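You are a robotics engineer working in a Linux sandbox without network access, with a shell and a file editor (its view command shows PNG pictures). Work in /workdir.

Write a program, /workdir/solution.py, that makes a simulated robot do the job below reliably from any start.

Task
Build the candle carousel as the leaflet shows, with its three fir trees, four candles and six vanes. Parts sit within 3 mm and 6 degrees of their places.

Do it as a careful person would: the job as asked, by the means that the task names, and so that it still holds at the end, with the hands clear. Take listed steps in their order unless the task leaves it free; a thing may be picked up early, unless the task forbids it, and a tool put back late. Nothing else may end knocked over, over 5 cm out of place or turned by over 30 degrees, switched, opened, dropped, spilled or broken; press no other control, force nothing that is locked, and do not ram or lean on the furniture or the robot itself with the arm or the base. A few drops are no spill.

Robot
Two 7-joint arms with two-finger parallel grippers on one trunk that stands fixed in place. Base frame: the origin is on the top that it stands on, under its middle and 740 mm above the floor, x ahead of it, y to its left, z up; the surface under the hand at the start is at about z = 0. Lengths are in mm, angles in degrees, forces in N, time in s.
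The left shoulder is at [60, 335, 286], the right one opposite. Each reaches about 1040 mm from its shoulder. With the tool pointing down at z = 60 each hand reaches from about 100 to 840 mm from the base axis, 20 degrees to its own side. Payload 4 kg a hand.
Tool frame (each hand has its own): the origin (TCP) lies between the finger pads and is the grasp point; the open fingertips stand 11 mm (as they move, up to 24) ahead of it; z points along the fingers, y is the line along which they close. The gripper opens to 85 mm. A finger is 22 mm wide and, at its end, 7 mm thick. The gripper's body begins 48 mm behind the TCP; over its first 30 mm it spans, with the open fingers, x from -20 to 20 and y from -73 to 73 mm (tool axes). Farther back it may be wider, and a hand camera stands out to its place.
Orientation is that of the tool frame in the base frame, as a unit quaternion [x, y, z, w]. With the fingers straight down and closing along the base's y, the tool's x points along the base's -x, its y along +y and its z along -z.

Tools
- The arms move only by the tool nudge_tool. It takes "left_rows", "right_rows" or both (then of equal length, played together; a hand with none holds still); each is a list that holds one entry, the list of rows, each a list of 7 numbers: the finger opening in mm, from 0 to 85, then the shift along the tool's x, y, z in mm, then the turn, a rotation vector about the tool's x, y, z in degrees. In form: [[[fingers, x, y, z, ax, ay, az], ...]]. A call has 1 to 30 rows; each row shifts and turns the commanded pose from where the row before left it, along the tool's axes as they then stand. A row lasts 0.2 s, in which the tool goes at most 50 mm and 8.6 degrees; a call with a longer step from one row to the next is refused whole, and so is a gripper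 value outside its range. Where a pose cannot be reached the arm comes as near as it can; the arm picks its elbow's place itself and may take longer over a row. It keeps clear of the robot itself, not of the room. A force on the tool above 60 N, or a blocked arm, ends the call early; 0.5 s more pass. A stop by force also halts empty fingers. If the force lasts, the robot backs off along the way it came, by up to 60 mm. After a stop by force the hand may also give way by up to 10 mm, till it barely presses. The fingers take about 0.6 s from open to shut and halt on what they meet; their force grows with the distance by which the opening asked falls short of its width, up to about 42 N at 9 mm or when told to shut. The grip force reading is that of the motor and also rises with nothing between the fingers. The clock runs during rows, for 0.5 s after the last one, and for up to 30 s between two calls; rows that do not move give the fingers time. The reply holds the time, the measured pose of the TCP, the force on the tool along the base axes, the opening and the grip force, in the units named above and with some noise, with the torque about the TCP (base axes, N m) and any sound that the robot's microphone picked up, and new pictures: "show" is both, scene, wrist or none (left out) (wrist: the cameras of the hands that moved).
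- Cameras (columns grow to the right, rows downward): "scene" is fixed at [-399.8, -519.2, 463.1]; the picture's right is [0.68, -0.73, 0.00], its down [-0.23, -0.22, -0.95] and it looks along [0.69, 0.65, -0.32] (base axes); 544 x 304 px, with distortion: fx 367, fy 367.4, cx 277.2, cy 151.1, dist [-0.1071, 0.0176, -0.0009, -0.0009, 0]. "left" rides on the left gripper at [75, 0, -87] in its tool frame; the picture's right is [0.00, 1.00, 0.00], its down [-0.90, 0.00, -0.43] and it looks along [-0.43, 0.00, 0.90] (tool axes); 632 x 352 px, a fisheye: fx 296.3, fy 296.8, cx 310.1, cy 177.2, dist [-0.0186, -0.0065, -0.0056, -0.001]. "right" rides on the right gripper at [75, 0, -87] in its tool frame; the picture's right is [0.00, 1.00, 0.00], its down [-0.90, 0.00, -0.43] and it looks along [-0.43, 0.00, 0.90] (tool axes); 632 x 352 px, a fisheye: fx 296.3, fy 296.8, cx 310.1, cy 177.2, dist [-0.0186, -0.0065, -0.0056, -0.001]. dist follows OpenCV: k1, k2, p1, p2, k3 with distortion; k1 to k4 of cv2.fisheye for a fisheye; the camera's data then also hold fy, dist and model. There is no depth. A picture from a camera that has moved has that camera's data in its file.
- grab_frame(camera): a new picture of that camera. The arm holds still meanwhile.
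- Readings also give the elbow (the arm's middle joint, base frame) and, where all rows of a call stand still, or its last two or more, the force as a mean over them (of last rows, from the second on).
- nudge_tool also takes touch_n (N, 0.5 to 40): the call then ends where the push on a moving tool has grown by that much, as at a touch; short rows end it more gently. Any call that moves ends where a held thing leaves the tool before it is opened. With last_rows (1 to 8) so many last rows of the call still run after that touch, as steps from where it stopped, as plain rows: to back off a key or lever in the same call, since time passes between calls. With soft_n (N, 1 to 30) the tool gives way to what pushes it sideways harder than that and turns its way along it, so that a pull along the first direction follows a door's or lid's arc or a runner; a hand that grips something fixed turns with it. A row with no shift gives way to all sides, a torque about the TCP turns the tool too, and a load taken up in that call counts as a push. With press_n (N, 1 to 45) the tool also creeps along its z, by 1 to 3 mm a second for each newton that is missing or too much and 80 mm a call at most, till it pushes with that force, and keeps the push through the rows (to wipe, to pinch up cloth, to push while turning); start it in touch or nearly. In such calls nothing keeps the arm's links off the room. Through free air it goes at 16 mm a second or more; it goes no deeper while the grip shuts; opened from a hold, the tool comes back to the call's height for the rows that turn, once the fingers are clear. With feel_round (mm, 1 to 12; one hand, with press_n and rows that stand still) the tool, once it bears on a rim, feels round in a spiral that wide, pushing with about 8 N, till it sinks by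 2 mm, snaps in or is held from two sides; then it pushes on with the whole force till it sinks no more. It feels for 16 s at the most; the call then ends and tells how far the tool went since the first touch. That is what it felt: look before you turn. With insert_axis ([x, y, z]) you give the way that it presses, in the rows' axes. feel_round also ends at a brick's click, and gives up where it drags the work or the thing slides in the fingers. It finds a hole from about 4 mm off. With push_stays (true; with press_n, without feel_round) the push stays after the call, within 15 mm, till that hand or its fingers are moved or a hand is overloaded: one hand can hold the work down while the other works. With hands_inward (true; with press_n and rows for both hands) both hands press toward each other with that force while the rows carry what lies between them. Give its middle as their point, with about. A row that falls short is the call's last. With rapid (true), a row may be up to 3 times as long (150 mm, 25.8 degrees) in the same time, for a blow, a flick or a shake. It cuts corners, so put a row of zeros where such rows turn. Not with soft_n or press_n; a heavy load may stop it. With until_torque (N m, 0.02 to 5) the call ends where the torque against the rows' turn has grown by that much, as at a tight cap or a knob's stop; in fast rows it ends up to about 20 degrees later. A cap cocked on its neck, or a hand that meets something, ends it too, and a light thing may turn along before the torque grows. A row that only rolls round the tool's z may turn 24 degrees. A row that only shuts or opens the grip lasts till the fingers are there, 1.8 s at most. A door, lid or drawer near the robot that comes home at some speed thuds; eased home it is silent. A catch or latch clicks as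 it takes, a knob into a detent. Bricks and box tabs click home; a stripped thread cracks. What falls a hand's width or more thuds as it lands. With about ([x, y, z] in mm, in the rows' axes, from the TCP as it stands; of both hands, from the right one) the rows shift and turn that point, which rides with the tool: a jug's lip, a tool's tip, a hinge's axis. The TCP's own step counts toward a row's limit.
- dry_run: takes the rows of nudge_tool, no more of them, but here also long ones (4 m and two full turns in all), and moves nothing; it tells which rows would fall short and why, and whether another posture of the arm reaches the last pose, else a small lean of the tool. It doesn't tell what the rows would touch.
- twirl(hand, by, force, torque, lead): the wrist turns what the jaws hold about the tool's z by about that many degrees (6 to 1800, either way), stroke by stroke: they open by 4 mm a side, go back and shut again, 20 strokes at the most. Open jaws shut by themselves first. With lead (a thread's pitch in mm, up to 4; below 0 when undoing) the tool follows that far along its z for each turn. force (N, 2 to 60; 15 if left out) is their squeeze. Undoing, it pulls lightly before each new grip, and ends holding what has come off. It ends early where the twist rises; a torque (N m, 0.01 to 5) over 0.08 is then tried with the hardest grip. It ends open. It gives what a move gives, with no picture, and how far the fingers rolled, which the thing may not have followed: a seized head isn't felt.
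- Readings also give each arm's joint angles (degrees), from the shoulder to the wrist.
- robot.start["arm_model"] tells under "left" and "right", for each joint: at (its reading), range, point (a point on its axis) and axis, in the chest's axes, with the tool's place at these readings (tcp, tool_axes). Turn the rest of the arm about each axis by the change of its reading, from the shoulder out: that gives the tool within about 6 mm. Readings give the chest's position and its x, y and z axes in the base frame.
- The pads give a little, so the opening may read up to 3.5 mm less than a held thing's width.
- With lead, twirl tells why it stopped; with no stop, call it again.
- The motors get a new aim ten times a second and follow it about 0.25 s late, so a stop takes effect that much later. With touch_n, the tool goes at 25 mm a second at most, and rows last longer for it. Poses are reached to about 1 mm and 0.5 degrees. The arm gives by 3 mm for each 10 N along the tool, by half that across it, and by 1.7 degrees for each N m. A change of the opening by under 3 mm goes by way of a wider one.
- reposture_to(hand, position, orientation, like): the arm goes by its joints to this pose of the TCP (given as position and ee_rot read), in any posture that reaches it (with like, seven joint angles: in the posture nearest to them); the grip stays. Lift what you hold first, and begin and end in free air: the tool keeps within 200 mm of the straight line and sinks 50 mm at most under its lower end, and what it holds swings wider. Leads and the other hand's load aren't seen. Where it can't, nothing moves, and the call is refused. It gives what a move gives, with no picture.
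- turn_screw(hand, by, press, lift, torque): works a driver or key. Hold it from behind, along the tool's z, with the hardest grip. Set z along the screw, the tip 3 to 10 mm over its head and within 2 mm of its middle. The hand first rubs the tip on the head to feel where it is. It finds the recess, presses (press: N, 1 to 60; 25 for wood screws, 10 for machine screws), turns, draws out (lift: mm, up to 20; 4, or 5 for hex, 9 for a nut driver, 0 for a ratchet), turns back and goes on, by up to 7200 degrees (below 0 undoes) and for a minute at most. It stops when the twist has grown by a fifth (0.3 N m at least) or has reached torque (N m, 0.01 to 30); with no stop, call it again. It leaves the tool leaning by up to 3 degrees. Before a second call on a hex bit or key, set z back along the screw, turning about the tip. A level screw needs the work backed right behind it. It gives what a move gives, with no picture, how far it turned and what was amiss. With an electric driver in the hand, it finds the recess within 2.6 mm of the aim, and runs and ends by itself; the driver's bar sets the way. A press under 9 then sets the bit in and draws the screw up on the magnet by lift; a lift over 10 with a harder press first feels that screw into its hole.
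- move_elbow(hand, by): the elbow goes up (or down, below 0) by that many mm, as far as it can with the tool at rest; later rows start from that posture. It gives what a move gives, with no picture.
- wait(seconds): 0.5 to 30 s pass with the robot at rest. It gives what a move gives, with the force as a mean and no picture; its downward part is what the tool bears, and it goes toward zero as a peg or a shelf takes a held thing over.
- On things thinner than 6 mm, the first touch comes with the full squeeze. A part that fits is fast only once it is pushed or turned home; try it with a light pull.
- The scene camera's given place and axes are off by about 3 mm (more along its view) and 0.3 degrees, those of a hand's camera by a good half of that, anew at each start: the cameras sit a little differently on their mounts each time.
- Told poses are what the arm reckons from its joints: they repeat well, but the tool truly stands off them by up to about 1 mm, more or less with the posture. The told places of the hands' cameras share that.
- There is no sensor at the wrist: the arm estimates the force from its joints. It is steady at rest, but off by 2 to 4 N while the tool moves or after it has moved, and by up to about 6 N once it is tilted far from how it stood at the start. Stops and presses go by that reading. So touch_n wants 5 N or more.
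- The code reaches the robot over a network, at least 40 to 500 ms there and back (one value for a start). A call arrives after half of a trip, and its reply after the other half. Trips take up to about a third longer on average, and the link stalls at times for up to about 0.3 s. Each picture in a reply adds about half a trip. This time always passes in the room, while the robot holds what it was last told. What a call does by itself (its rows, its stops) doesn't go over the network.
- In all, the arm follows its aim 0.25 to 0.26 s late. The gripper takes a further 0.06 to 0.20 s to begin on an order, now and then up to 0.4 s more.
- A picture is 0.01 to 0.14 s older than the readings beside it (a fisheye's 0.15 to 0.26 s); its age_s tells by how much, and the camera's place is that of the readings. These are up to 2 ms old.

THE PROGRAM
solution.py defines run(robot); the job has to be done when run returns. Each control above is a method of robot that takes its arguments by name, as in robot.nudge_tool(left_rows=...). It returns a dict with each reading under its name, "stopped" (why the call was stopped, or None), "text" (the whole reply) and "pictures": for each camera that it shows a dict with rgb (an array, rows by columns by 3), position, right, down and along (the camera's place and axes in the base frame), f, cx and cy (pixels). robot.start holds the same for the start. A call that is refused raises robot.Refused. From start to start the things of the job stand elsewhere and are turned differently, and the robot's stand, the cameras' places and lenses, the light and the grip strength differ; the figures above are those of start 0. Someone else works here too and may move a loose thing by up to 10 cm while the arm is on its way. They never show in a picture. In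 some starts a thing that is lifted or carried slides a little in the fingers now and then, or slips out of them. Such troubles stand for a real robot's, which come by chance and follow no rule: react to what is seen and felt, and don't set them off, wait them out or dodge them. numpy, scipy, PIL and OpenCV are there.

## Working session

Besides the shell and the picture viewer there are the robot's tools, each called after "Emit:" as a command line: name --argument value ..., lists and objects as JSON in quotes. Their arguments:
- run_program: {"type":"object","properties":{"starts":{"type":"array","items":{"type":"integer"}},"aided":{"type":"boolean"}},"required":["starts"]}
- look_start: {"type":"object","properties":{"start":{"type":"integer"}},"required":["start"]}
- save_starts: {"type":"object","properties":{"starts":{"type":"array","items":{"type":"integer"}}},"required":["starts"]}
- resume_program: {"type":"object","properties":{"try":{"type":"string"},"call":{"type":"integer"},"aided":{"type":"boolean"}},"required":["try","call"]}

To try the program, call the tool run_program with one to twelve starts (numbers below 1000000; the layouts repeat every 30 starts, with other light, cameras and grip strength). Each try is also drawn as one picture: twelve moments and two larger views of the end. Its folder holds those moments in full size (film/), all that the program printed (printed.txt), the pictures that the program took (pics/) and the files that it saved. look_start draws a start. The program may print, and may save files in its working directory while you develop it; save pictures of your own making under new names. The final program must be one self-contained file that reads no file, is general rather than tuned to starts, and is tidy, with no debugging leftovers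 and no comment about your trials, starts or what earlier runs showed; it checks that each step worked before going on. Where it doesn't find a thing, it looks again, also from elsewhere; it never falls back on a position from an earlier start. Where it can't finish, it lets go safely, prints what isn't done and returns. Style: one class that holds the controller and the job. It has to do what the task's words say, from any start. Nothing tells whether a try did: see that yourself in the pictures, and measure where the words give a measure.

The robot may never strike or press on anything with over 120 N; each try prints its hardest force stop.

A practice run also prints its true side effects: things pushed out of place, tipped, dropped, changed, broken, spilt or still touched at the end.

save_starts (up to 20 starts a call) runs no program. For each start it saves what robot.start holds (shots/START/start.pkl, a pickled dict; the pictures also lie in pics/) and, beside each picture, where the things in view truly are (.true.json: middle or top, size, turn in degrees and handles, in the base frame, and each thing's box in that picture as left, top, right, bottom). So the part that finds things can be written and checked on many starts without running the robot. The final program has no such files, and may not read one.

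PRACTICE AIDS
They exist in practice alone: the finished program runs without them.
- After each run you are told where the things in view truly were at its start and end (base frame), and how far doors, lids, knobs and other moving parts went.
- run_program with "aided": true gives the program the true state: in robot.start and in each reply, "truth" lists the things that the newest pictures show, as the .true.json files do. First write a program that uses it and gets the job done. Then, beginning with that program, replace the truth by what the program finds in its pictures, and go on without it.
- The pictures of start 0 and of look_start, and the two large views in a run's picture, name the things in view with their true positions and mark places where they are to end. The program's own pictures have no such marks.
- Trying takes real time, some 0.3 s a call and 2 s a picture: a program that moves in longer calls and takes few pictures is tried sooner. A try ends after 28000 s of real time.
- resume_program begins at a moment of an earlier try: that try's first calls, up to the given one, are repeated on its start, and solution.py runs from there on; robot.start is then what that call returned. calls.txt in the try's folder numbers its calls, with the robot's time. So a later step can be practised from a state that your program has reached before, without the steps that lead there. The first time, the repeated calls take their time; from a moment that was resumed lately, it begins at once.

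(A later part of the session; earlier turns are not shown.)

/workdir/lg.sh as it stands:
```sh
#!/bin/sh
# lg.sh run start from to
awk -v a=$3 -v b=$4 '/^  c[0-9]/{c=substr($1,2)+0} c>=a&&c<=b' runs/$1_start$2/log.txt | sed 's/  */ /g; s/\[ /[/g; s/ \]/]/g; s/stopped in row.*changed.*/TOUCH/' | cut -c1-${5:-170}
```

Emit:
run_program --starts '[151,159,161,175,179,173,162,153,156,165,167,177]'

```text
start 151: the program ran to its end; ended at 1375 s after 699 calls; force stops 0; side effects: none; picture: runs/022_start151/film.png
truly, at the start (base frame, mm): carousel base middle [379.0, 22.0, 112.0], turned -93.0 degrees; carousel turntable middle [439.0, -194.0, 17.0], turned -97.0 degrees; wooden fir tree middle [409.0, -330.0, 35.0], turned 135.0 degrees; wooden fir tree middle [488.0, -320.0, 35.0], turned -69.0 degrees; wooden fir tree middle [430.0, -414.0, 35.0], turned 109.0 degrees; brass candle socket middle [222.0, -387.0, 15.0], turned 166.0 degrees; small red candle middle [275.0, -166.0, 47.0], turned -86.0 degrees; brass candle socket middle [620.0, -201.0, 15.0], turned -57.0 degrees; small red candle middle [278.0, -216.0, 47.0], turned -86.0 degrees; brass candle socket middle [218.0, -12.0, 15.0], turned 1.0 degrees; small red candle middle [281.0, -266.0, 47.0], turned -86.0 degrees; brass candle socket middle [635.0, -300.0, 15.0], turned -172.0 degrees; small red candle middle [284.0, -316.0, 47.0], turned -86.0 degrees; turned column middle [465.0, 353.0, 55.0], turned 78.0 degrees; fan hub middle [472.0, 224.0, 21.0], turned 83.0 degrees; fan vane middle [181.0, 393.0, 11.0], turned 78.0 degrees
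truly, at the end (base frame, mm): carousel base middle [378.0, 21.0, 112.0], turned -93.0 degrees; carousel turntable middle [378.0, 22.0, 49.0], turned -2.0 degrees; wooden fir tree middle [421.0, 20.0, 71.0], turned 101.0 degrees; wooden fir tree middle [357.0, 60.0, 71.0], turned 49.0 degrees; wooden fir tree middle [354.0, -15.0, 71.0], turned -73.0 degrees; brass candle socket middle [315.0, 90.0, 31.0], turned -77.0 degrees; small red candle middle [440.0, -46.0, 63.0], turned -119.0 degrees; brass candle socket middle [309.0, -40.0, 31.0], turned 33.0 degrees; small red candle middle [309.0, -40.0, 63.0], turned -89.0 degrees; brass candle socket middle [440.0, -46.0, 31.0], turned -63.0 degrees; small red candle middle [315.0, 90.0, 63.0], turned -29.0 degrees; brass candle socket middle [446.0, 84.0, 31.0], turned 125.0 degrees; small red candle middle [446.0, 84.0, 63.0], turned 1.0 degrees; turned column middle [377.0, 22.0, 121.0], turned 12.0 degrees; fan hub middle [378.0, 22.0, 197.0], turned 87.0 degrees; fan vane middle [373.0, -56.0, 198.0], turned -93.0 degrees

start 159: the program ran to its end; ended at 1120 s after 617 calls; force stops 0; side effects: none; picture: runs/022_start159/film.png
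truly, at the start (base frame, mm): carousel base middle [279.0, 105.0, 112.0], turned 88.0 degrees; carousel turntable middle [469.0, -130.0, 17.0], turned -90.0 degrees; wooden fir tree middle [457.0, 81.0, 35.0], turned 176.0 degrees; wooden fir tree middle [356.0, -372.0, 35.0], turned 4.0 degrees; wooden fir tree middle [237.0, -95.0, 35.0], turned -2.0 degrees; brass candle socket middle [441.0, 211.0, 15.0], turned 90.0 degrees; small red candle middle [311.0, -57.0, 47.0], turned -97.0 degrees; brass candle socket middle [368.0, -112.0, 15.0], turned 85.0 degrees; small red candle middle [305.0, -107.0, 47.0], turned -97.0 degrees; brass candle socket middle [410.0, -306.0, 15.0], turned -35.0 degrees; small red candle middle [299.0, -157.0, 47.0], turned -97.0 degrees; brass candle socket middle [606.0, -192.0, 15.0], turned -90.0 degrees; small red candle middle [294.0, -207.0, 47.0], turned -97.0 degrees; turned column middle [596.0, 447.0, 55.0], turned 28.0 degrees; fan hub middle [474.0, 379.0, 21.0], turned -9.0 degrees; fan vane middle [230.0, 450.0, 11.0], turned 180.0 degrees
truly, at the end (base frame, mm): carousel base middle [279.0, 104.0, 112.0], turned 88.0 degrees; carousel turntable middle [279.0, 104.0, 49.0], turned 124.0 degrees; wooden fir tree middle [260.0, 65.0, 71.0], turned 30.0 degrees; wooden fir tree middle [256.0, 140.0, 71.0], turned 38.0 degrees; wooden fir tree middle [323.0, 107.0, 71.0], turned 2.0 degrees; brass candle socket middle [347.0, 167.0, 31.0], turned 80.0 degrees; small red candle middle [343.0, 38.0, 63.0], turned -98.0 degrees; brass candle socket middle [343.0, 38.0, 31.0], turned 51.0 degrees; small red candle middle [211.0, 41.0, 63.0], turned -8.0 degrees; brass candle socket middle [212.0, 41.0, 31.0], turned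 113.0 degrees; small red candle middle [347.0, 167.0, 63.0], turned -68.0 degrees; brass candle socket middle [216.0, 172.0, 31.0], turned -54.0 degrees; small red candle middle [216.0, 172.0, 63.0], turned -8.0 degrees; turned column middle [279.0, 105.0, 121.0], turned -55.0 degrees; fan hub middle [279.0, 105.0, 197.0], turned -59.0 degrees; fan vane middle [319.0, 38.0, 198.0], turned -59.0 degrees

start 161: the program ran to its end; ended at 1446 s after 678 calls; force stops 0; side effects: none; picture: runs/022_start161/film.png
truly, at the start (base frame, mm): carousel base middle [394.0, 83.0, 112.0], turned -85.0 degrees; carousel turntable middle [445.0, -154.0, 17.0], turned -99.0 degrees; wooden fir tree middle [603.0, -162.0, 35.0], turned 82.0 degrees; wooden fir tree middle [531.0, -309.0, 35.0], turned 101.0 degrees; wooden fir tree middle [474.0, -318.0, 35.0], turned 24.0 degrees; brass candle socket middle [237.0, -148.0, 15.0], turned -97.0 degrees; small red candle middle [311.0, -91.0, 47.0], turned -86.0 degrees; brass candle socket middle [398.0, -330.0, 15.0], turned -107.0 degrees; small red candle middle [314.0, -141.0, 47.0], turned -86.0 degrees; brass candle socket middle [675.0, -171.0, 15.0], turned 178.0 degrees; small red candle middle [318.0, -191.0, 47.0], turned -86.0 degrees; brass candle socket middle [165.0, -218.0, 15.0], turned 7.0 degrees; small red candle middle [321.0, -241.0, 47.0], turned -86.0 degrees; turned column middle [305.0, 518.0, 55.0], turned -30.0 degrees; fan hub middle [486.0, 304.0, 21.0], turned -96.0 degrees; fan vane middle [520.0, 431.0, 11.0], turned 2.0 degrees
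truly, at the end (base frame, mm): carousel base middle [394.0, 83.0, 112.0], turned -85.0 degrees; carousel turntable middle [395.0, 83.0, 49.0], turned -25.0 degrees; wooden fir tree middle [391.0, 126.0, 71.0], turned 162.0 degrees; wooden fir tree middle [359.0, 59.0, 71.0], turned 100.0 degrees; brass candle socket middle [454.0, 154.0, 31.0], turned -64.0 degrees; small red candle middle [335.0, 12.0, 63.0], turned -81.0 degrees; brass candle socket middle [325.0, 143.0, 31.0], turned -8.0 degrees; small red candle middle [465.0, 23.0, 63.0], turned -51.0 degrees; brass candle socket middle [335.0, 12.0, 31.0], turned 177.0 degrees; small red candle middle [325.0, 143.0, 63.0], turned 9.0 degrees; brass candle socket middle [465.0, 23.0, 31.0], turned -48.0 degrees; small red candle middle [455.0, 154.0, 63.0], turned -51.0 degrees; turned column middle [395.0, 83.0, 121.0], turned -64.0 degrees; fan hub middle [395.0, 83.0, 197.0], turned -116.0 degrees; fan vane middle [429.0, 153.0, 198.0], turned 64.0 degrees; fan vane middle [318.0, 78.0, 198.0], turned -176.0 degrees

start 175: the program ran to its end; ended at 1447 s after 690 calls; force stops 0; side effects: none; picture: runs/022_start175/film.png
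truly, at the start (base frame, mm): carousel base middle [383.0, 33.0, 112.0], turned -92.0 degrees; carousel turntable middle [445.0, -212.0, 17.0], turned 102.0 degrees; wooden fir tree middle [588.0, -300.0, 35.0], turned 87.0 degrees; wooden fir tree middle [574.0, -243.0, 35.0], turned 159.0 degrees; wooden fir tree middle [409.0, -334.0, 35.0], turned -169.0 degrees; brass candle socket middle [159.0, 100.0, 15.0], turned -1.0 degrees; small red candle middle [281.0, -157.0, 47.0], turned -94.0 degrees; brass candle socket middle [173.0, 26.0, 15.0], turned -35.0 degrees; small red candle middle [278.0, -207.0, 47.0], turned -94.0 degrees; brass candle socket middle [181.0, -37.0, 15.0], turned 38.0 degrees; small red candle middle [275.0, -257.0, 47.0], turned -94.0 degrees; brass candle socket middle [697.0, -339.0, 15.0], turned -69.0 degrees; small red candle middle [272.0, -306.0, 47.0], turned -94.0 degrees; turned column middle [651.0, 311.0, 55.0], turned -104.0 degrees; fan hub middle [479.0, 220.0, 21.0], turned -169.0 degrees; fan vane middle [325.0, 512.0, 11.0], turned 94.0 degrees
truly, at the end (base frame, mm): carousel base middle [383.0, 33.0, 112.0], turned -92.0 degrees; carousel turntable middle [383.0, 34.0, 49.0], turned -33.0 degrees; wooden fir tree middle [345.0, 14.0, 71.0], turned 175.0 degrees; wooden fir tree middle [386.0, 77.0, 71.0], turned -23.0 degrees; wooden fir tree middle [420.0, 10.0, 71.0], turned -173.0 degrees; brass candle socket middle [320.0, 101.0, 31.0], turned 116.0 degrees; small red candle middle [316.0, -28.0, 63.0], turned -96.0 degrees; brass candle socket middle [451.0, 96.0, 31.0], turned 49.0 degrees; brass candle socket middle [446.0, -34.0, 31.0], turned -55.0 degrees; small red candle middle [319.0, 101.0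, 63.0], turned -6.0 degrees; brass candle socket middle [315.0, -29.0, 31.0], turned -10.0 degrees; turned column middle [383.0, 33.0, 121.0], turned -160.0 degrees; fan hub middle [383.0, 34.0, 197.0], turned 178.0 degrees; fan vane middle [347.0, 102.0, 198.0], turned 118.0 degrees; fan vane middle [461.0, 31.0, 198.0], turned -2.0 degrees; fan vane middle [425.0, 99.0, 198.0], turned 58.0 degrees

start 179: the program ran to its end; ended at 1377 s after 664 calls; force stops 0; side effects: none; picture: runs/022_start179/film.png
truly, at the start (base frame, mm): carousel base middle [327.0, 87.0, 112.0], turned -92.0 degrees; carousel turntable middle [388.0, -131.0, 17.0], turned -103.0 degrees; wooden fir tree middle [611.0, -187.0, 35.0], turned 71.0 degrees; wooden fir tree middle [391.0, -295.0, 35.0], turned 73.0 degrees; wooden fir tree middle [399.0, -365.0, 35.0], turned -72.0 degrees; brass candle socket middle [268.0, -185.0, 15.0], turned -156.0 degrees; small red candle middle [166.0, -27.0, 47.0], turned -103.0 degrees; brass candle socket middle [283.0, -295.0, 15.0], turned 148.0 degrees; small red candle middle [155.0, -76.0, 47.0], turned -103.0 degrees; brass candle socket middle [480.0, -275.0, 15.0], turned -140.0 degrees; small red candle middle [144.0, -124.0, 47.0], turned -103.0 degrees; brass candle socket middle [33.0, -242.0, 15.0], turned 59.0 degrees; small red candle middle [133.0, -173.0, 47.0], turned -103.0 degrees; turned column middle [442.0, 422.0, 55.0], turned -42.0 degrees; fan hub middle [454.0, 310.0, 21.0], turned -90.0 degrees; fan vane middle [148.0, 481.0, 11.0], turned -138.0 degrees
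truly, at the end (base frame, mm): carousel base middle [327.0, 87.0, 112.0], turned -92.0 degrees; carousel turntable middle [327.0, 88.0, 49.0], turned -2.0 degrees; wooden fir tree middle [307.0, 126.0, 71.0], turned -53.0 degrees; wooden fir tree middle [370.0, 86.0, 71.0], turned 10.0 degrees; wooden fir tree middle [304.0, 51.0, 71.0], turned 47.0 degrees; brass candle socket middle [391.0, 21.0, 31.0], turned -130.0 degrees; brass candle socket middle [265.0, 155.0, 31.0], turned -99.0 degrees; small red candle middle [395.0, 151.0, 63.0], turned -14.0 degrees; brass candle socket middle [395.0, 151.0, 31.0], turned 51.0 degrees; small red candle middle [265.0, 154.0, 63.0], turned -104.0 degrees; turned column middle [327.0, 87.0, 121.0], turned -132.0 degrees; fan hub middle [328.0, 88.0, 197.0], turned -93.0 degrees; fan vane middle [324.0, 10.0, 198.0], turned -93.0 degrees; fan vane middle [332.0, 165.0, 198.0], turned 87.0 degrees; fan vane middle [397.0, 123.0, 198.0], turned 27.0 degrees; fan vane middle [259.0, 52.0, 198.0], turned -153.0 degrees

start 173: the program ran to its end; ended at 1574 s after 702 calls; force stops 0; side effects: none; picture: runs/022_start173/film.png
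truly, at the start (base frame, mm): carousel base middle [402.0, 142.0, 112.0], turned -91.0 degrees; carousel turntable middle [301.0, -85.0, 17.0], turned -84.0 degrees; wooden fir tree middle [493.0, -293.0, 35.0], turned -175.0 degrees; wooden fir tree middle [690.0, -127.0, 35.0], turned 83.0 degrees; wooden fir tree middle [450.0, -157.0, 35.0], turned 166.0 degrees; brass candle socket middle [172.0, -244.0, 15.0], turned 92.0 degrees; small red candle middle [93.0, 65.0, 47.0], turned -56.0 degrees; brass candle socket middle [266.0, -265.0, 15.0], turned -60.0 degrees; small red candle middle [121.0, 24.0, 47.0], turned -56.0 degrees; brass candle socket middle [479.0, -228.0, 15.0], turned 174.0 degrees; small red candle middle [149.0, -18.0, 47.0], turned -56.0 degrees; brass candle socket middle [505.0, -67.0, 15.0], turned -88.0 degrees; small red candle middle [177.0, -59.0, 47.0], turned -56.0 degrees; turned column middle [657.0, 450.0, 55.0], turned 65.0 degrees; fan hub middle [485.0, 369.0, 21.0], turned -85.0 degrees; fan vane middle [214.0, 558.0, 11.0], turned -173.0 degrees
truly, at the end (base frame, mm): carousel base middle [402.0, 142.0, 112.0], turned -91.0 degrees; carousel turntable middle [402.0, 142.0, 49.0], turned -24.0 degrees; wooden fir tree middle [440.0, 125.0, 71.0], turned 37.0 degrees; wooden fir tree middle [398.0, 185.0, 71.0], turned -61.0 degrees; wooden fir tree middle [367.0, 118.0, 71.0], turned -99.0 degrees; brass candle socket middle [335.0, 79.0, 31.0], turned -88.0 degrees; brass candle socket middle [337.0, 208.0, 31.0], turned 1.0 degrees; brass candle socket middle [467.0, 77.0, 31.0], turned 93.0 degrees; small red candle middle [337.0, 208.0, 63.0], turned 33.0 degrees; brass candle socket middle [468.0, 206.0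, 31.0], turned -30.0 degrees; small red candle middle [335.0, 79.0, 63.0], turned 10.0 degrees; turned column middle [402.0, 143.0, 121.0], turned 4.0 degrees; fan hub middle [402.0, 142.0, 197.0], turned -151.0 degrees; fan vane middle [470.0, 179.0, 198.0], turned 29.0 degrees; fan vane middle [334.0, 105.0, 198.0], turned -151.0 degrees; fan vane middle [336.0, 182.0, 198.0], turned 149.0 degrees

start 162: the program ran to its end; ended at 1409 s after 707 calls; force stops 0; side effects: none; picture: runs/022_start162/film.png
truly, at the start (base frame, mm): carousel base middle [398.0, -50.0, 112.0], turned -97.0 degrees; carousel turntable middle [469.0, -280.0, 17.0], turned -90.0 degrees; wooden fir tree middle [606.0, -309.0, 35.0], turned -17.0 degrees; wooden fir tree middle [243.0, -350.0, 35.0], turned -166.0 degrees; wooden fir tree middle [589.0, -424.0, 35.0], turned -127.0 degrees; brass candle socket middle [129.0, -168.0, 15.0], turned 76.0 degrees; small red candle middle [355.0, -226.0, 47.0], turned -95.0 degrees; brass candle socket middle [430.0, -511.0, 15.0], turned 139.0 degrees; small red candle middle [351.0, -276.0, 47.0], turned -95.0 degrees; brass candle socket middle [476.0, -443.0, 15.0], turned 7.0 degrees; small red candle middle [346.0, -326.0, 47.0], turned -95.0 degrees; brass candle socket middle [489.0, -391.0, 15.0], turned -61.0 degrees; small red candle middle [341.0, -376.0, 47.0], turned -95.0 degrees; turned column middle [705.0, 247.0, 55.0], turned -130.0 degrees; fan hub middle [495.0, 161.0, 21.0], turned -91.0 degrees; fan vane middle [151.0, 242.0, 11.0], turned -13.0 degrees
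truly, at the end (base frame, mm): carousel base middle [398.0, -50.0, 112.0], turned -97.0 degrees; carousel turntable middle [397.0, -50.0, 49.0], turned -36.0 degrees; wooden fir tree middle [432.0, -76.0, 71.0], turned 8.0 degrees; wooden fir tree middle [402.0, -7.0, 71.0], turned -112.0 degrees; wooden fir tree middle [357.0, -68.0, 71.0], turned 107.0 degrees; brass candle socket middle [470.0, 8.0, 31.0], turned 97.0 degrees; small red candle middle [470.0, 8.0, 63.0], turned -102.0 degrees; brass candle socket middle [325.0, -106.0, 31.0], turned -104.0 degrees; small red candle middle [340.0, 24.0, 63.0], turned -43.0 degrees; brass candle socket middle [454.0, -121.0, 31.0], turned -119.0 degrees; small red candle middle [454.0, -121.0, 63.0], turned -102.0 degrees; brass candle socket middle [340.0, 23.0, 31.0], turned 22.0 degrees; small red candle middle [324.0, -106.0, 63.0], turned -72.0 degrees; turned column middle [397.0, -49.0, 121.0], turned 163.0 degrees; fan hub middle [398.0, -49.0, 197.0], turned -159.0 degrees; fan vane middle [470.0, -22.0, 198.0], turned 21.0 degrees

start 153: the program ran to its end; ended at 1314 s after 688 calls; force stops 0; side effects: none; picture: runs/022_start153/film.png
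truly, at the start (base frame, mm): carousel base middle [385.0, 211.0, 112.0], turned -90.0 degrees; carousel turntable middle [443.0, -14.0, 17.0], turned -18.0 degrees; wooden fir tree middle [335.0, -124.0, 35.0], turned 89.0 degrees; wooden fir tree middle [708.0, -49.0, 35.0], turned -21.0 degrees; wooden fir tree middle [493.0, -172.0, 35.0], turned -53.0 degrees; brass candle socket middle [629.0, -65.0, 15.0], turned 23.0 degrees; small red candle middle [216.0, 8.0, 47.0], turned -98.0 degrees; brass candle socket middle [287.0, -15.0, 15.0], turned -159.0 degrees; small red candle middle [209.0, -42.0, 47.0], turned -98.0 degrees; brass candle socket middle [399.0, -186.0, 15.0], turned -85.0 degrees; small red candle middle [202.0, -91.0, 47.0], turned -98.0 degrees; brass candle socket middle [215.0, 162.0, 15.0], turned -50.0 degrees; small red candle middle [195.0, -141.0, 47.0], turned -98.0 degrees; turned column middle [645.0, 559.0, 55.0], turned 88.0 degrees; fan hub middle [504.0, 410.0, 21.0], turned -90.0 degrees; fan vane middle [317.0, 650.0, 11.0], turned 89.0 degrees
truly, at the end (base frame, mm): carousel base middle [385.0, 211.0, 112.0], turned -90.0 degrees; carousel turntable middle [385.0, 211.0, 49.0], turned 0.0 degrees; wooden fir tree middle [428.0, 211.0, 71.0], turned 29.0 degrees; wooden fir tree middle [364.0, 248.0, 71.0], turned 100.0 degrees; wooden fir tree middle [364.0, 173.0, 71.0], turned 127.0 degrees; brass candle socket middle [320.0, 276.0, 31.0], turned -97.0 degrees; small red candle middle [452.0, 146.0, 63.0], turned -68.0 degrees; brass candle socket middle [451.0, 276.0, 31.0], turned -100.0 degrees; small red candle middle [451.0, 276.0, 63.0], turned 22.0 degrees; brass candle socket middle [320.0, 145.0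, 31.0], turned 66.0 degrees; small red candle middle [320.0, 144.0, 63.0], turned -98.0 degrees; brass candle socket middle [451.0, 146.0, 31.0], turned -109.0 degrees; small red candle middle [320.0, 276.0, 63.0], turned -8.0 degrees; turned column middle [385.0, 210.0, 121.0], turned 58.0 degrees; fan hub middle [386.0, 210.0, 197.0], turned -156.0 degrees; fan vane middle [394.0, 287.0, 198.0], turned 84.0 degrees

start 156: the program ran to its end; ended at 1298 s after 639 calls; force stops 0; side effects: none; picture: runs/022_start156/film.png
truly, at the start (base frame, mm): carousel base middle [384.0, 243.0, 112.0], turned -86.0 degrees; carousel turntable middle [455.0, 27.0, 17.0], turned -87.0 degrees; wooden fir tree middle [194.0, -85.0, 35.0], turned -66.0 degrees; wooden fir tree middle [569.0, -30.0, 35.0], turned -154.0 degrees; wooden fir tree middle [459.0, -202.0, 35.0], turned 71.0 degrees; brass candle socket middle [151.0, 65.0, 15.0], turned 134.0 degrees; small red candle middle [283.0, 55.0, 47.0], turned -94.0 degrees; brass candle socket middle [516.0, -111.0, 15.0], turned 136.0 degrees; small red candle middle [279.0, 5.0, 47.0], turned -94.0 degrees; brass candle socket middle [387.0, -80.0, 15.0], turned -153.0 degrees; small red candle middle [275.0, -45.0, 47.0], turned -94.0 degrees; brass candle socket middle [91.0, -2.0, 15.0], turned 6.0 degrees; small red candle middle [271.0, -95.0, 47.0], turned -94.0 degrees; turned column middle [345.0, 641.0, 55.0], turned -12.0 degrees; fan hub middle [500.0, 571.0, 21.0], turned 72.0 degrees; fan vane middle [185.0, 700.0, 11.0], turned 56.0 degrees
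truly, at the end (base frame, mm): carousel base middle [384.0, 243.0, 112.0], turned -86.0 degrees; carousel turntable middle [384.0, 242.0, 49.0], turned -55.0 degrees; wooden fir tree middle [408.0, 207.0, 71.0], turned -121.0 degrees; wooden fir tree middle [402.0, 281.0, 71.0], turned 31.0 degrees; wooden fir tree middle [340.0, 239.0, 71.0], turned 166.0 degrees; brass candle socket middle [453.0, 182.0, 31.0], turned 129.0 degrees; small red candle middle [322.0, 174.0, 63.0], turned -61.0 degrees; brass candle socket middle [314.0, 304.0, 31.0], turned 57.0 degrees; small red candle middle [445.0, 312.0, 63.0], turned -121.0 degrees; brass candle socket middle [322.0, 174.0, 31.0], turned -118.0 degrees; small red candle middle [453.0, 183.0, 63.0], turned -60.0 degrees; brass candle socket middle [445.0, 312.0, 31.0], turned 70.0 degrees; small red candle middle [314.0, 304.0, 63.0], turned 0.0 degrees; turned column middle [384.0, 242.0, 121.0], turned -80.0 degrees; fan hub middle [384.0, 243.0, 197.0], turned 3.0 degrees; fan vane middle [461.0, 247.0, 198.0], turned 3.0 degrees

start 165: the program ran to its end; ended at 1189 s after 620 calls; force stops 0; side effects: none; picture: runs/022_start165/film.png
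truly, at the start (base frame, mm): carousel base middle [373.0, 46.0, 112.0], turned -96.0 degrees; carousel turntable middle [444.0, -188.0, 17.0], turned -92.0 degrees; wooden fir tree middle [494.0, -402.0, 35.0], turned -91.0 degrees; wooden fir tree middle [325.0, -274.0, 35.0], turned -41.0 degrees; wooden fir tree middle [317.0, -375.0, 35.0], turned 175.0 degrees; brass candle socket middle [408.0, -309.0, 15.0], turned 41.0 degrees; small red candle middle [259.0, -126.0, 47.0], turned -90.0 degrees; brass candle socket middle [329.0, -149.0, 15.0], turned 141.0 degrees; small red candle middle [258.0, -176.0, 47.0], turned -90.0 degrees; brass candle socket middle [425.0, -394.0, 15.0], turned 160.0 degrees; small red candle middle [258.0, -226.0, 47.0], turned -90.0 degrees; brass candle socket middle [142.0, -15.0, 15.0], turned -66.0 degrees; small red candle middle [257.0, -276.0, 47.0], turned -90.0 degrees; turned column middle [314.0, 234.0, 55.0], turned 148.0 degrees; fan hub middle [544.0, 331.0, 21.0], turned 173.0 degrees; fan vane middle [167.0, 479.0, 11.0], turned 161.0 degrees
truly, at the end (base frame, mm): carousel base middle [373.0, 46.0, 112.0], turned -96.0 degrees; carousel turntable middle [373.0, 46.0, 49.0], turned -35.0 degrees; wooden fir tree middle [377.0, 90.0, 71.0], turned -101.0 degrees; wooden fir tree middle [409.0, 21.0, 71.0], turned -106.0 degrees; wooden fir tree middle [334.0, 28.0, 71.0], turned -10.0 degrees; brass candle socket middle [315.0, 117.0, 31.0], turned -178.0 degrees; small red candle middle [302.0, -11.0, 63.0], turned -96.0 degrees; brass candle socket middle [445.0, 104.0, 31.0], turned -165.0 degrees; small red candle middle [431.0, -25.0, 63.0], turned -96.0 degrees; brass candle socket middle [302.0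, -12.0, 31.0], turned -53.0 degrees; small red candle middle [445.0, 104.0, 63.0], turned -6.0 degrees; brass candle socket middle [431.0, -25.0, 31.0], turned -163.0 degrees; small red candle middle [314.0, 118.0, 63.0], turned 24.0 degrees; turned column middle [373.0, 46.0, 121.0], turned 143.0 degrees; fan hub middle [373.0, 46.0, 197.0], turned 115.0 degrees; fan vane middle [341.0, 116.0, 198.0], turned 115.0 degrees

start 167: the program ran to its end; ended at 1197 s after 655 calls; force stops 0; side effects: none; picture: runs/022_start167/film.png
truly, at the start (base frame, mm): carousel base middle [393.0, 151.0, 112.0], turned -90.0 degrees; carousel turntable middle [469.0, -80.0, 17.0], turned -90.0 degrees; wooden fir tree middle [589.0, -129.0, 35.0], turned 63.0 degrees; wooden fir tree middle [466.0, -189.0, 35.0], turned 24.0 degrees; wooden fir tree middle [340.0, -277.0, 35.0], turned 70.0 degrees; brass candle socket middle [280.0, -261.0, 15.0], turned 148.0 degrees; small red candle middle [315.0, -50.0, 47.0], turned -75.0 degrees; brass candle socket middle [583.0, -316.0, 15.0], turned -88.0 degrees; small red candle middle [328.0, -99.0, 47.0], turned -75.0 degrees; brass candle socket middle [108.0, -105.0, 15.0], turned -89.0 degrees; small red candle middle [341.0, -147.0, 47.0], turned -75.0 degrees; brass candle socket middle [134.0, 73.0, 15.0], turned -53.0 degrees; small red candle middle [353.0, -196.0, 47.0], turned -75.0 degrees; turned column middle [643.0, 560.0, 55.0], turned -76.0 degrees; fan hub middle [600.0, 456.0, 21.0], turned -170.0 degrees; fan vane middle [166.0, 531.0, 11.0], turned 123.0 degrees
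truly, at the end (base frame, mm): carousel base middle [393.0, 151.0, 112.0], turned -90.0 degrees; carousel turntable middle [393.0, 151.0, 49.0], turned -60.0 degrees; wooden fir tree middle [415.0, 188.0, 71.0], turned -87.0 degrees; wooden fir tree middle [350.0, 151.0, 71.0], turned 84.0 degrees; wooden fir tree middle [415.0, 113.0, 71.0], turned -51.0 degrees; brass candle socket middle [328.0, 85.0, 31.0], turned 55.0 degrees; small red candle middle [328.0, 85.0, 63.0], turned -75.0 degrees; brass candle socket middle [328.0, 216.0, 31.0], turned -25.0 degrees; small red candle middle [458.0, 85.0, 63.0], turned -16.0 degrees; brass candle socket middle [459.0, 85.0, 31.0], turned -92.0 degrees; small red candle middle [459.0, 216.0, 63.0], turned 14.0 degrees; small red candle middle [328.0, 217.0, 63.0], turned 14.0 degrees; turned column middle [393.0, 151.0, 121.0], turned -164.0 degrees; fan hub middle [393.0, 150.0, 197.0], turned 157.0 degrees; fan vane middle [403.0, 73.0, 198.0], turned -83.0 degrees; fan vane middle [332.0, 104.0, 198.0], turned -143.0 degrees

start 177: the program ran to its end; ended at 1406 s after 745 calls; force stops 0; side effects: none; picture: runs/022_start177/film.png
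truly, at the start (base frame, mm): carousel base middle [398.0, 188.0, 112.0], turned -96.0 degrees; carousel turntable middle [390.0, -53.0, 17.0], turned -94.0 degrees; wooden fir tree middle [553.0, -180.0, 35.0], turned -116.0 degrees; wooden fir tree middle [368.0, -173.0, 35.0], turned -6.0 degrees; wooden fir tree middle [198.0, -230.0, 35.0], turned -6.0 degrees; brass candle socket middle [106.0, -71.0, 15.0], turned 52.0 degrees; small red candle middle [257.0, -1.0, 47.0], turned -85.0 degrees; brass candle socket middle [446.0, -187.0, 15.0], turned 164.0 degrees; small red candle middle [261.0, -51.0, 47.0], turned -85.0 degrees; brass candle socket middle [92.0, -234.0, 15.0], turned 19.0 degrees; small red candle middle [265.0, -101.0, 47.0], turned -85.0 degrees; brass candle socket middle [463.0, -274.0, 15.0], turned -143.0 degrees; small red candle middle [270.0, -150.0, 47.0], turned -85.0 degrees; turned column middle [348.0, 512.0, 55.0], turned -75.0 degrees; fan hub middle [629.0, 462.0, 21.0], turned 48.0 degrees; fan vane middle [137.0, 205.0, 11.0], turned 108.0 degrees
truly, at the end (base frame, mm): carousel base middle [398.0, 188.0, 112.0], turned -96.0 degrees; carousel turntable middle [398.0, 188.0, 49.0], turned -66.0 degrees; wooden fir tree middle [424.0, 223.0, 71.0], turned -152.0 degrees; wooden fir tree middle [416.0, 149.0, 71.0], turned -165.0 degrees; wooden fir tree middle [355.0, 193.0, 71.0], turned 148.0 degrees; brass candle socket middle [327.0, 129.0, 31.0], turned -103.0 degrees; small red candle middle [457.0, 117.0, 63.0], turned -31.0 degrees; brass candle socket middle [470.0, 246.0, 31.0], turned -112.0 degrees; small red candle middle [326.0, 129.0, 63.0], turned -84.0 degrees; brass candle socket middle [457.0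, 117.0, 31.0], turned -107.0 degrees; small red candle middle [470.0, 246.0, 63.0], turned 32.0 degrees; brass candle socket middle [339.0, 260.0, 31.0], turned -88.0 degrees; small red candle middle [339.0, 260.0, 63.0], turned 2.0 degrees; turned column middle [398.0, 188.0, 121.0], turned -171.0 degrees; fan hub middle [398.0, 189.0, 197.0], turned -5.0 degrees; fan vane middle [354.0, 125.0, 198.0], turned -125.0 degrees
```

```bash
cd /workdir && python3 st.py 022 2>&1 | cut -c1-220 | head -120; cat /tmp/mockall.out | cut -c1-200
```

```text
== 022_start151
  697 !! inspected: least 0.55 socket, highest 2.0 socket vanes [183.1 183.3 182.5 182.9 183.2 183.3]
  699 !! The carousel is built.
  END 1374 s sim, 2076 s real, 699 calls | in 20 meet 12 setd 0 ref 0 tree@120:-0.5/9 candle@255:-2.6/3
== 022_start153
  95 locate tree 0.42 [ 1.8  0.6 -0.2] [-0. -0. -0.]
  203 locate socket 0.42 [-0.5 -0.   0.7] [-0.  0. -0.]
  374 locate hub 0.95 [-1.  -0.7 -0.1] [-0.   0.  -6.5]
  685 !! inspected: least 0.59 turntable, highest 1.1 tree vanes [182.7 183. 182.5 182.3 183.3 181.4]
  688 !! The carousel is built.
  END 1314 s sim, 1993 s real, 688 calls | in 20 meet 10 setd 1 ref 0
== 022_start156
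  636 !! inspected: least 0.59 tree, highest 1.3 socket vanes [182.7 182.7 182.3 182.1 182.9 181.6]
  639 !! The carousel is built.
  END 1298 s sim, 1927 s real, 639 calls | in 20 meet 8 setd 0 ref 0 vane@407:-2.0/9
== 022_start159
  c1 1s l gl [473.2 267.4 400. ] err [ 0.4 -0.4 -0.1] F [-0.2 0.5 -0.4] gap 85.2 !!arm 8
  53 locate turntable 0.83 [-0.3  0.  -0.9] [ 0.  -0.   5.8]
  214 locate socket 0.44 [-0.   0.5  0.6] [-0. -0. -0.]
  615 !! inspected: least 0.59 vane, highest 1.0 socket vanes [182.3 182.5 183.1 182.3 182.7 182.3]
  617 !! The carousel is built.
  END 1120 s sim, 1773 s real, 617 calls | in 20 meet 7 setd 0 ref 0
== 022_start161
  c1 2s l gl [463.7 283.7 400. ] err [-0.6 -0.3 1.2] F [ 0.1 0.3 -0.2] gap 85.2 !!arm -16
  428 grip vane 0.60 [ 0.4  2.  -0.2] [1.5 6.8 0.1]
  676 !! inspected: least 0.55 tree, highest 1.2 socket vanes [182.7 182.6 181.8 182.1 182.7 182. ]
  678 !! The carousel is built.
  END 1446 s sim, 2199 s real, 678 calls | in 20 meet 10 setd 0 ref 4
== 022_start162
  49 SEEK got 0.72 [ 351.1 -280.3 -0.1] [-0. -0. -0.] cpu 4
  c152 337s l rep [ 128.6 -167.3 109.8] err [ 0.1 0.4 -0.9] F [ 2.3 -0.9 0.6] gap 48.4 !!arm 13
  c154 339s l gl [ 128.5 -167.1 109.9] err [ 0.3 0.4 -0.1] F [ 2.2 -1.9 0.6] gap 48.4 !!arm 13
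  c155 342s l gl {'touch_n': 9} [ 128.5 -167.1 39.9] err [-0.1 -0. -0.5] F [ 2.1 -2.5 -0.4] gap 48.4 !!arm 6
  c156 344s l gl [ 128.5 -167.1 39.9] err [-0.1 0.1 -0.5] F [ 2.3 -3.2 0.3] gap 28.9 !!arm 6
  c157 346s l gl [ 128.5 -167.1 109.9] err [ 0. -0. -0.4] F [ 4.4 -2.3 0.2] gap 28.9 !!arm 13
  271 grip candle 0.95 [ 2.9  0.1 -6.7] [-0.2  0.2 -0. ]
  705 !! inspected: least 0.50 socket, highest 1.4 socket vanes [183.2 182.1 182.7 182.1 182. 182.5]
  707 !! The carousel is built.
  END 1409 s sim, 2030 s real, 707 calls | in 20 meet 8 setd 0 ref 0
== 022_start165
  618 !! inspected: least 0.52 candle, highest 2.0 socket vanes [182.5 182.7 182.3 182.1 182.3 181.4]
  620 !! The carousel is built.
  END 1188 s sim, 1916 s real, 620 calls | in 20 meet 8 setd 0 ref 0
== 022_start167
  c1 2s l gl [448. 308.2 400. ] err [-0.2 -0.5 1.1] F [-0.5 -0.2 1.2] gap 85.2 !!arm -65
  c6 15s l rep [452. 298.9 374.2] err [-0.1 0.3 0.1] F [1.2 0. 0.4] gap 85.2 !!arm -6
  190 locate socket 0.42 [-0.1 -0.3  0.7] [ 0.  0. -0.]
  345 locate hub 0.85 [ 0.3 -0.1 -0.1] [-0.   0.   6.8]
  652 !! inspected: least 0.58 candle, highest 1.4 socket vanes [182.5 183.4 182.4 182.1 183. 183.6]
  655 !! The carousel is built.
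  END 1197 s sim, 1849 s real, 655 calls | in 20 meet 10 setd 0 ref 0
== 022_start173
  47 locate turntable 0.79 [ 0.7 -0.2 -1.1] [-0.   0.   5.7]
  112 !! Setback: there is no free way for the right hand
  112 !! Setback: there is no free way for the right hand
  112 !! Setback: there is no free way for the right hand
  180 !! SHOVE socket [ 171.2 -244.2 -0.3] [ 0. 0. -0.] False cpu 0
  379 grip vane 0.91 [ 5.7 -0.   2.5] [ 0.1  3.5 -0.3]
  700 !! inspected: least 0.66 socket, highest 0.9 socket vanes [182.3 183.1 182.7 181.8 182.6 182.2]
  702 !! The carousel is built.
  END 1574 s sim, 2272 s real, 702 calls | in 20 meet 12 setd 0 ref 0 vane@566:-0.6/9
== 022_start175
  225 locate socket 0.41 [0.3 0.1 0.4] [-0.  0. -0.]
  357 grip vane 0.83 [-1.9  0.   3.1] [ 0.2  0.  -0.2]
  400 grip vane 0.73 [-0.6  0.7 -4. ] [1.2 4.1 0.7]
  688 !! inspected: least 0.41 socket, highest 1.4 socket vanes [183.5 182.2 182.1 182.8 182.8 182.9]
  690 !! The carousel is built.
  END 1447 s sim, 2137 s real, 690 calls | in 20 meet 10 setd 0 ref 0 candle@247:-2.7/3
== 022_start177
  c128 276s l gl {'touch_n': 9} [105.3 -70.6 41.2] err [-0.1 -0.2 -0.5] F [-2.7 -1.9 3.7] gap 48.4 !!arm 14
  c129 278s l gl [105.3 -70.6 41.2] err [-0.1 -0. -0.6] F [-2.6 -2.4 3.8] gap 29.5 !!arm 14
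  147 SEEK got 0.67 [ 138.9 -168.3 30.1] [-178.1 -0. -180. ] cpu 4
  430 grip vane 0.91 [5.8 0.3 3.2] [-0.2  3.8 -0.2]
  634 grip vane 0.74 [ 1.5 -0.4  0. ] [ 0.6  5.7 -0.4]
  742 locate tree 0.43 [-0.8 -1.6  0.5] [-0. -0. -0.]
  742 locate candle 0.36 [ 1.3 -0.6  0.2] [ 0.  0. -0.]
  742 !! inspected: least 0.36 candle, highest 1.6 socket vanes [183.4 181. 181.9 182.3 182.3 183.2]
  745 !! The carousel is built.
  END 1406 s sim, 2111 s real, 745 calls | in 20 meet 13 setd 0 ref 0 vane@612:-0.2/9
== 022_start179
  c1 1s l gl [399.6 228.2 400. ] err [-0.5 0.7 0.8] F [-0.5 0.1 0. ] gap 85.2 !!arm -46
 found socket 0.31 [ 31.1 -241.6 -0.9] [-0. 0. -0.]
  c46 135s r gl {'touch_n': 9} [318.5 87.3 105.9] err [ 0.2 0.4 -0.5] F [-0.9 1.6 -0.1] gap 28.0 !!arm 5
  c47 138s r gl {'touch_n': 9} [318.5 87.3 66.1] err [0.1 0.8 4.3] F [-2.6 -0.8 0.8] gap 28.0 stopped in row the force on the tool changed b !!arm -21
  c48 139s r gl [318.5 87.3 70.4] err [0.1 0.8 0. ] F [-1.3 1.1 0. ] gap 38.0 !!arm -21
  c49 141s r gl [318.5 87.3 100.4] err [ 0. -0. -0.4] F [-1.7 2.1 -1.2] gap 38.0 !!arm -1
  c296 608s l gl {'touch_n': 9} [ 131.9 -172.3 77.7] err [-0.2 -0.2 -0.1] F [-1.3 1.6 0.5] gap 32.4 !!arm 9
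  c297 609s l gl [ 131.9 -172.3 77.7] err [-0.2 -0.2 -0.1] F [-1.1 1.3 0.5] gap 13.6 !!arm 9
  341 grip hub 0.92 [-0.1 -0.2  5.8] [ 0.2 -0.2 -7.3]
  662 !! inspected: least 0.55 vane, highest 1.2 socket vanes [182.9 183.1 183.2 181.3 183.2 183. ]
  664 !! The carousel is built.
  END 1377 s sim, 2142 s real, 664 calls | in 20 meet 8 setd 0 ref 0 socket@172:0.1/9 candle@306:-2.6/3
== 0: put 20 setdown 0 meet 12 END 1081 s sim, 84 s real, 529 calls
== 1: put 20 setdown 0 meet 12 END 1028 s sim, 115 s real, 492 calls
== 2: put 20 setdown 0 meet 10 END 1028 s sim, 72 s real, 495 calls
== 3: put 20 setdown 0 meet 10 END 1015 s sim, 199 s real, 481 calls
== 4: put 20 setdown 0 meet 6 END 934 s sim, 259 s real, 445 calls
== 5: put 20 setdown 0 meet 10 END 975 s sim, 130 s real, 471 calls
== 6: put 20 setdown 0 meet 8 END 976 s sim, 71 s real, 462 calls
== 7: put 20 setdown 0 meet 8 END 959 s sim, 96 s real, 464 calls
== 8: put 20 setdown 0 meet 12 END 1164 s sim, 183 s real, 582 calls
== 9: put 20 setdown 0 meet 7 END 941 s sim, 42 s real, 458 calls
== 10: put 20 setdown 0 meet 10 END 1025 s sim, 134 s real, 506 calls
      1 !! Setback: there is no free way for the left hand
== 11: put 20 setdown 0 meet 9 END 992 s sim, 115 s real, 485 calls
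== 12: put 0 setdown 0 meet 0 END 99 s sim, 0 s real, 37 calls
      1 !! Traceback (most recent call last):
== 13: put 20 setdown 0 meet 12 END 1115 s sim, 123 s real, 521 calls
== 14: put 20 setdown 0 meet 9 END 1000 s sim, 122 s real, 490 calls
== 15: put 20 setdown 0 meet 8 END 931 s sim, 74 s real, 454 calls
== 16: put 20 setdown 0 meet 8 END 986 s sim, 41 s real, 472 calls
== 17: put 20 setdown 0 meet 10 END 1016 s sim, 74 s real, 487 calls
== 18: put 20 setdown 0 meet 8 END 942 s sim, 45 s real, 466 calls
== 19: put 20 setdown 0 meet 10 END 994 s sim, 60 s real, 478 calls
== 20: put 20 setdown 0 meet 10 END 996 s sim, 48 s real, 477 calls
== 21: put 20 setdown 0 meet 14 END 1118 s sim, 163 s real, 528 calls
      2 !! Setback: there is no free way for the left hand
== 22: put 20 setdown 0 meet 10 END 1056 s sim, 64 s real, 512 calls
== 23: put 20 setdown 0 meet 12 END 1119 s sim, 121 s real, 527 calls
== 24: put 20 setdown 0 meet 11 END 1078 s sim, 191 s real, 515 calls
== 25: put 20 setdown 0 meet 10 END 1070 s sim, 175 s real, 502 calls
== 26: put 20 setdown 0 meet 10 END 971 s sim, 119 s real, 467 calls
== 27: put 20 setdown 0 meet 12 END 1077 s sim, 127 s real, 519 calls
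== 28: put 20 setdown 0 meet 12 END 1124 s sim, 202 s real, 546 calls
== 29: put 20 setdown 0 meet 8 END 1003 s sim, 163 s real, 481 calls
```

```bash
cd /workdir && sh lg.sh 022 179 36 52 230; echo ----; sh lg.sh 022 173 108 116 260; echo ...; sh lg.sh 022 173 178 192 260; echo ----; grep -n "refused" runs/022_start161/log.txt | cut -c1-420; grep -h "walls\|found leaflet" runs/022_start179/log.txt
```

```text
 c36 111s r gl {'touch_n': 9} [389.3 -122.7 39.1] err [-0.1 -0.8 -1.] F [1.3 -1.2 0.6] gap 46.0 
 c37 113s r gl [389.3 -122.7 39.1] err [-0.1 -0.7 -0.7] F [1.2 -0.9 -0.5] gap 28.0 
 c38 115s r gl [389.3 -122.7 149.1] err [-0.2 -0.2 -0.2] F [2.1 -0.4 -1.3] gap 28.0 
 c39 look r
 grip turntable merit 0.87 at [16.3 -0.1 35.1] d [-0.1 -0.1 -1.6] [0. 0. -0.2]
PUT turntable right [318.8 88.9 72.3] [178.3 36. 179.9] cost 1.9
 c40 117s r rep [398.4 -82.5 205.7] err [-0.5 0. 0.3] F [1.5 -1.1 -1.2] gap 28.0 
 c41 120s r rep [377.9 2.8 271.1] err [0.1 0.3 0.1] F [0.6 -0.9 -2.9] gap 28.0 
 c42 122s r rep [318.8 88.9 353.8] err [0. 0.2 0.3] F [-1.2 0.5 -2.9] gap 28.0 
 c43 look r
 grip turntable merit 0.85 at [16.5 -0.1 34.8] d [0.2 0.1 -0.3] [0. -0. -0.]
 locate base merit 0.78 [325.2 87.3 0.1] [-1.3 0. 0.] d [-1. -1.3 -0.3] [0. 0. 0.2]
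 c44 126s r gl [318.5 87.3 270.9] err [0.4 0.3 -1.1] F [-0.8 2.6 0.] gap 28.0 
 c45 128s r gl {'touch_n': 7} [318.5 87.3 254.9] err [0.2 0.4 -0.7] F [0.3 -0.3 -0.1] gap 28.0 
 c46 135s r gl {'touch_n': 9} [318.5 87.3 105.9] err [0.2 0.4 -0.5] F [-0.9 1.6 -0.1] gap 28.0 !!arm 5
 c47 138s r gl {'touch_n': 9} [318.5 87.3 66.1] err [0.1 0.8 4.3] F [-2.6 -0.8 0.8] gap 28.0 TOUCH
 LOWERED turntable height -0.0 calls 4 off [0.1 0.8]
 c48 139s r gl [318.5 87.3 70.4] err [0.1 0.8 0.] F [-1.3 1.1 0.] gap 38.0 !!arm -21
 c49 141s r gl [318.5 87.3 100.4] err [0. -0. -0.4] F [-1.7 2.1 -1.2] gap 38.0 !!arm -1
 c50 look r
 locate turntable merit 0.80 [326.2 87.9 32.1] [118.5 -0. 0.] d [0.7 0.7 -0.5] [-0. -0. -0.2]
 c51 145s r gl [318.5 87.3 321.9] err [-0.3 -0.3 -0.8] F [-0.6 2.1 -2.1] gap 38.0 
PICK tree [390.2 -294.1 -0.6] right grip 2 [393. -289.4 52.4] [60. 20. 180.] cost 0.1 cpu 2.8
 c52 150s r rep [399.3 -40.5 249.7] err [-0.1 -0.4 -0.3] F [0.1 0.3 -1.1] gap 38.0 
----
 c108 271s r gl {'touch_n': 9} [398.1 188.4 83.1] err [0.2 0.5 5.8] F [-0.7 0.4 1.2] gap 25.5 TOUCH
 LOWERED tree height 0.8 calls 3 off [-0.5 0.3]
 c109 273s r gl [398.1 188.4 88.9] err [0. 0.2 -0.6] F [-0.2 0.6 0.3] gap 35.3 
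 c110 274s r gl [398.1 188.4 118.9] err [0. 0.2 -0.1] F [0.3 -1.2 -0.2] gap 35.3 
 c111 look r
 locate tree merit 0.74 [398.4 185.3 37.4] [-144.3 0. 0.] d [-0.1 0.6 0.8] [0. 0. 0.]
 c112 277s r gl [398.1 188.4 156.9] err [0. 0.4 0.2] F [0. -1.2 -1.4] gap 35.3 
PICK socket [171.2 -244.2 -0.3] right grip 2 [173.5 -242.9 40.7] [30. 20. -180.] cost 1.2 cpu 3.8
 noroute right [61.8 66.8 -0.1 23.5 10.6 105.5 35.2] [34.3 16.7 0. 139.4 -2.1 43.9 -2.5] [(14, -15), (26, 19)] arm 214 goal 469
 noroute right [61.8 66.8 -0.1 23.5 10.6 105.5 35.2] [34.3 16.7 0. 139.4 -2.1 43.9 -2.5] [(14, -15), (26, 19)] arm 214 goal 469
 noroute right [61.8 66.8 -0.1 23.5 10.6 105.5 35.2] [0 -15 0 70 0 62 0] [(14, 13)] arm 134 goal 511
!! Setback: there is no free way for the right hand
PICK socket [171.2 -244.2 -0.3] right grip 4 [171.2 -237.2 39.4] [90. 36. -180.] cost 0.8 cpu 3.9
 noroute right [61.8 66.8 -0.1 23.5 10.6 105.5 35.2] [68. 27.9 0. 133.7 15.9 53.5 8.5] [(14, -8), (25, 3)] arm 214 goal 321
 noroute right [61.8 66.8 -0.1 23.5 10.6 105.5 35.2] [68. 27.9 0. 133.7 15.9 53.5 8.5] [(14, -8), (25, 3)] arm 214 goal 321
 noroute right [61.8 66.8 -0.1 23.5 10.6 105.5 35.2] [0 -15 0 70 0 62 0] [(14, 13)] arm 134 goal 511
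!! Setback: there is no free way for the right hand
PICK socket [171.2 -244.2 -0.3] left grip 2 [173.5 -245.5 40.7] [-30. 20. 180.] cost 3.8 cpu 4.0
 noroute right [61.8 66.8 -0.1 23.5 10.6 105.5 35.2] [0 -15 0 70 0 62 0] [(14, 13)] arm 134 goal 511
!! Setback: there is no free way for the right hand
PICK socket [505.3 -69. -0.] left grip 0 [505.3 -69. 41.] [-30. -0. 180.] cost 0.7 cpu 1.9
 noroute right [61.8 66.8 -0.1 23.5 10.6 105.5 35.2] [0 -15 0 70 0 62 0] [(14, 13)] arm 134 goal 511
 c113 297s r rep [529.5 101.2 317.2] err [-0.4 -0.4 0.7] F [-0.3 -0.9 2.4] gap 35.3 
 c114 299s r rep [595.6 -42.1 475.9] err [-0.2 -0.2 0.2] F [0. 0. 0.2] gap 35.3 
 c115 301s r rep [578.5 -200.6 618.6] err [-0.4 0. -0.7] F [-0.8 0.6 1.8] gap 35.3 
 c116 303s r rep [484.4 -330. 732.3] err [-0.4 -0.3 0.] F [0.2 0. 2.4] gap 35.3 
...
 c178 429s r gl [467.1 75.3 87.5] err [-0.2 0.1 -1.3] F [0.5 0. 1.4] gap 40.0 
 c179 look r
 locate socket merit 0.67 [467.3 75.3 17.2] [-90.8 -0. 0.] d [0.3 -0.3 0.4] [-0. 0. 0.]
 c180 432s r gl [467.1 75.3 129.5] err [-0.1 0. 0.] F [-0.2 -1.4 -1.3] gap 40.0 
PICK socket [171.2 -244.2 -0.3] right grip 2 [173.5 -242.9 40.7] [30. 20. -180.] cost 1.2 cpu 1.6
!! SHOVE socket [171.2 -244.2 -0.3] [0. 0. -0.] False cpu 0
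 c181 436s r rep [394.1 -33.7 117.9] err [0. -0. 0.2] F [1.4 0.1 1.1] gap 40.0 
 c182 439s r rep [294.6 -140.9 111.] err [-0. 0.4 -0.1] F [1.3 1.2 0.2] gap 40.0 
 c183 442s r rep [173.5 -242.9 110.7] err [-0.5 -0.5 -0.] F [-0.3 2. -0.3] gap 40.0 
 c184 443s r gl [173.5 -242.9 110.7] err [-0.3 -0.3 -0.] F [-0.9 1.7 0.] gap 47.9 
 c185 look r
 locate socket merit 0.70 [171.9 -244.8 0.1] [0. 0. -0.] d [0.6 -0.5 0.4] [-0. 0. 0.]
 c186 446s r gl [174.2 -243.4 111.2] err [0. 0.7 -0.8] F [-1.1 0.8 0.] gap 47.9 
 c187 450s r gl {'touch_n': 9} [174.2 -243.4 41.2] err [-0.6 -0.2 -0.6] F [0.2 0.6 1.3] gap 47.9 
 c188 451s r gl [174.2 -243.4 41.2] err [-0.4 -0.1 -0.4] F [0.3 0.5 1.6] gap 28.8 
 c189 453s r gl [174.2 -243.4 111.2] err [-0.5 -0.3 -0.2] F [0.2 -0.6 -0.6] gap 28.8 
 c190 look r
 grip socket merit 1.00 at [11. 0. 39.] d [-0.5 0. -0.5] [0.1 -0.5 -0.2]
PUT socket right [334.9 76.2 58.7] [-151. 19.5 179.9] cost 2.6
 c191 458s l rep [483.4 209.3 288.7] err [-0. -0.3 -0.1] F [-1.4 -0.6 2.4] gap 38.4 
 c192 461s l rep [541.2 263. 505.8] err [-0.4 -0.2 0.2] F [-2.1 -0.5 2.8] gap 38.4 
----
521:!! refused it found no way there; nothing moved [ 38.6   2.7  -6.  118.4 -26.2  16.1  87.9] [ 44.5   8.    0.  119.9 -57.5  15.8  29.6] [-14.3  31.9   2.7 105.6 -48.8  68.3 -43.8]
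524:!! refused it found no way there; nothing moved [ 45.    7.9   0.6 120.  -57.5  15.7  29.6] [ 44.5  13.4   0.  121.2 -87.8  15.3 -29.7] [-14.3  31.9   2.7 105.6 -48.8  68.3 -43.8]
527:!! refused it found no way there; nothing moved [ 47.8  13.2   4.3 121.5 -88.8  16.8 -28.8] [  44.4   18.8    0.   122.5 -118.1   14.8  -88.9] [-14.3  31.9   2.7 105.6 -48.8  68.3 -43.8]
530:!! refused it found no way there; nothing moved [  40.6   19.    -4.1  122.4 -118.8   14.2  -87.4] [  44.4   24.2    0.   123.8 -148.4   14.4 -148.1] [-14.3  31.9   2.7 105.6 -48.8  68.3 -43.8]
walls 695.0 693.0
 found leaflet 0.58 [500.8  87.9   0. ] [-0.5  0.   0. ]
```

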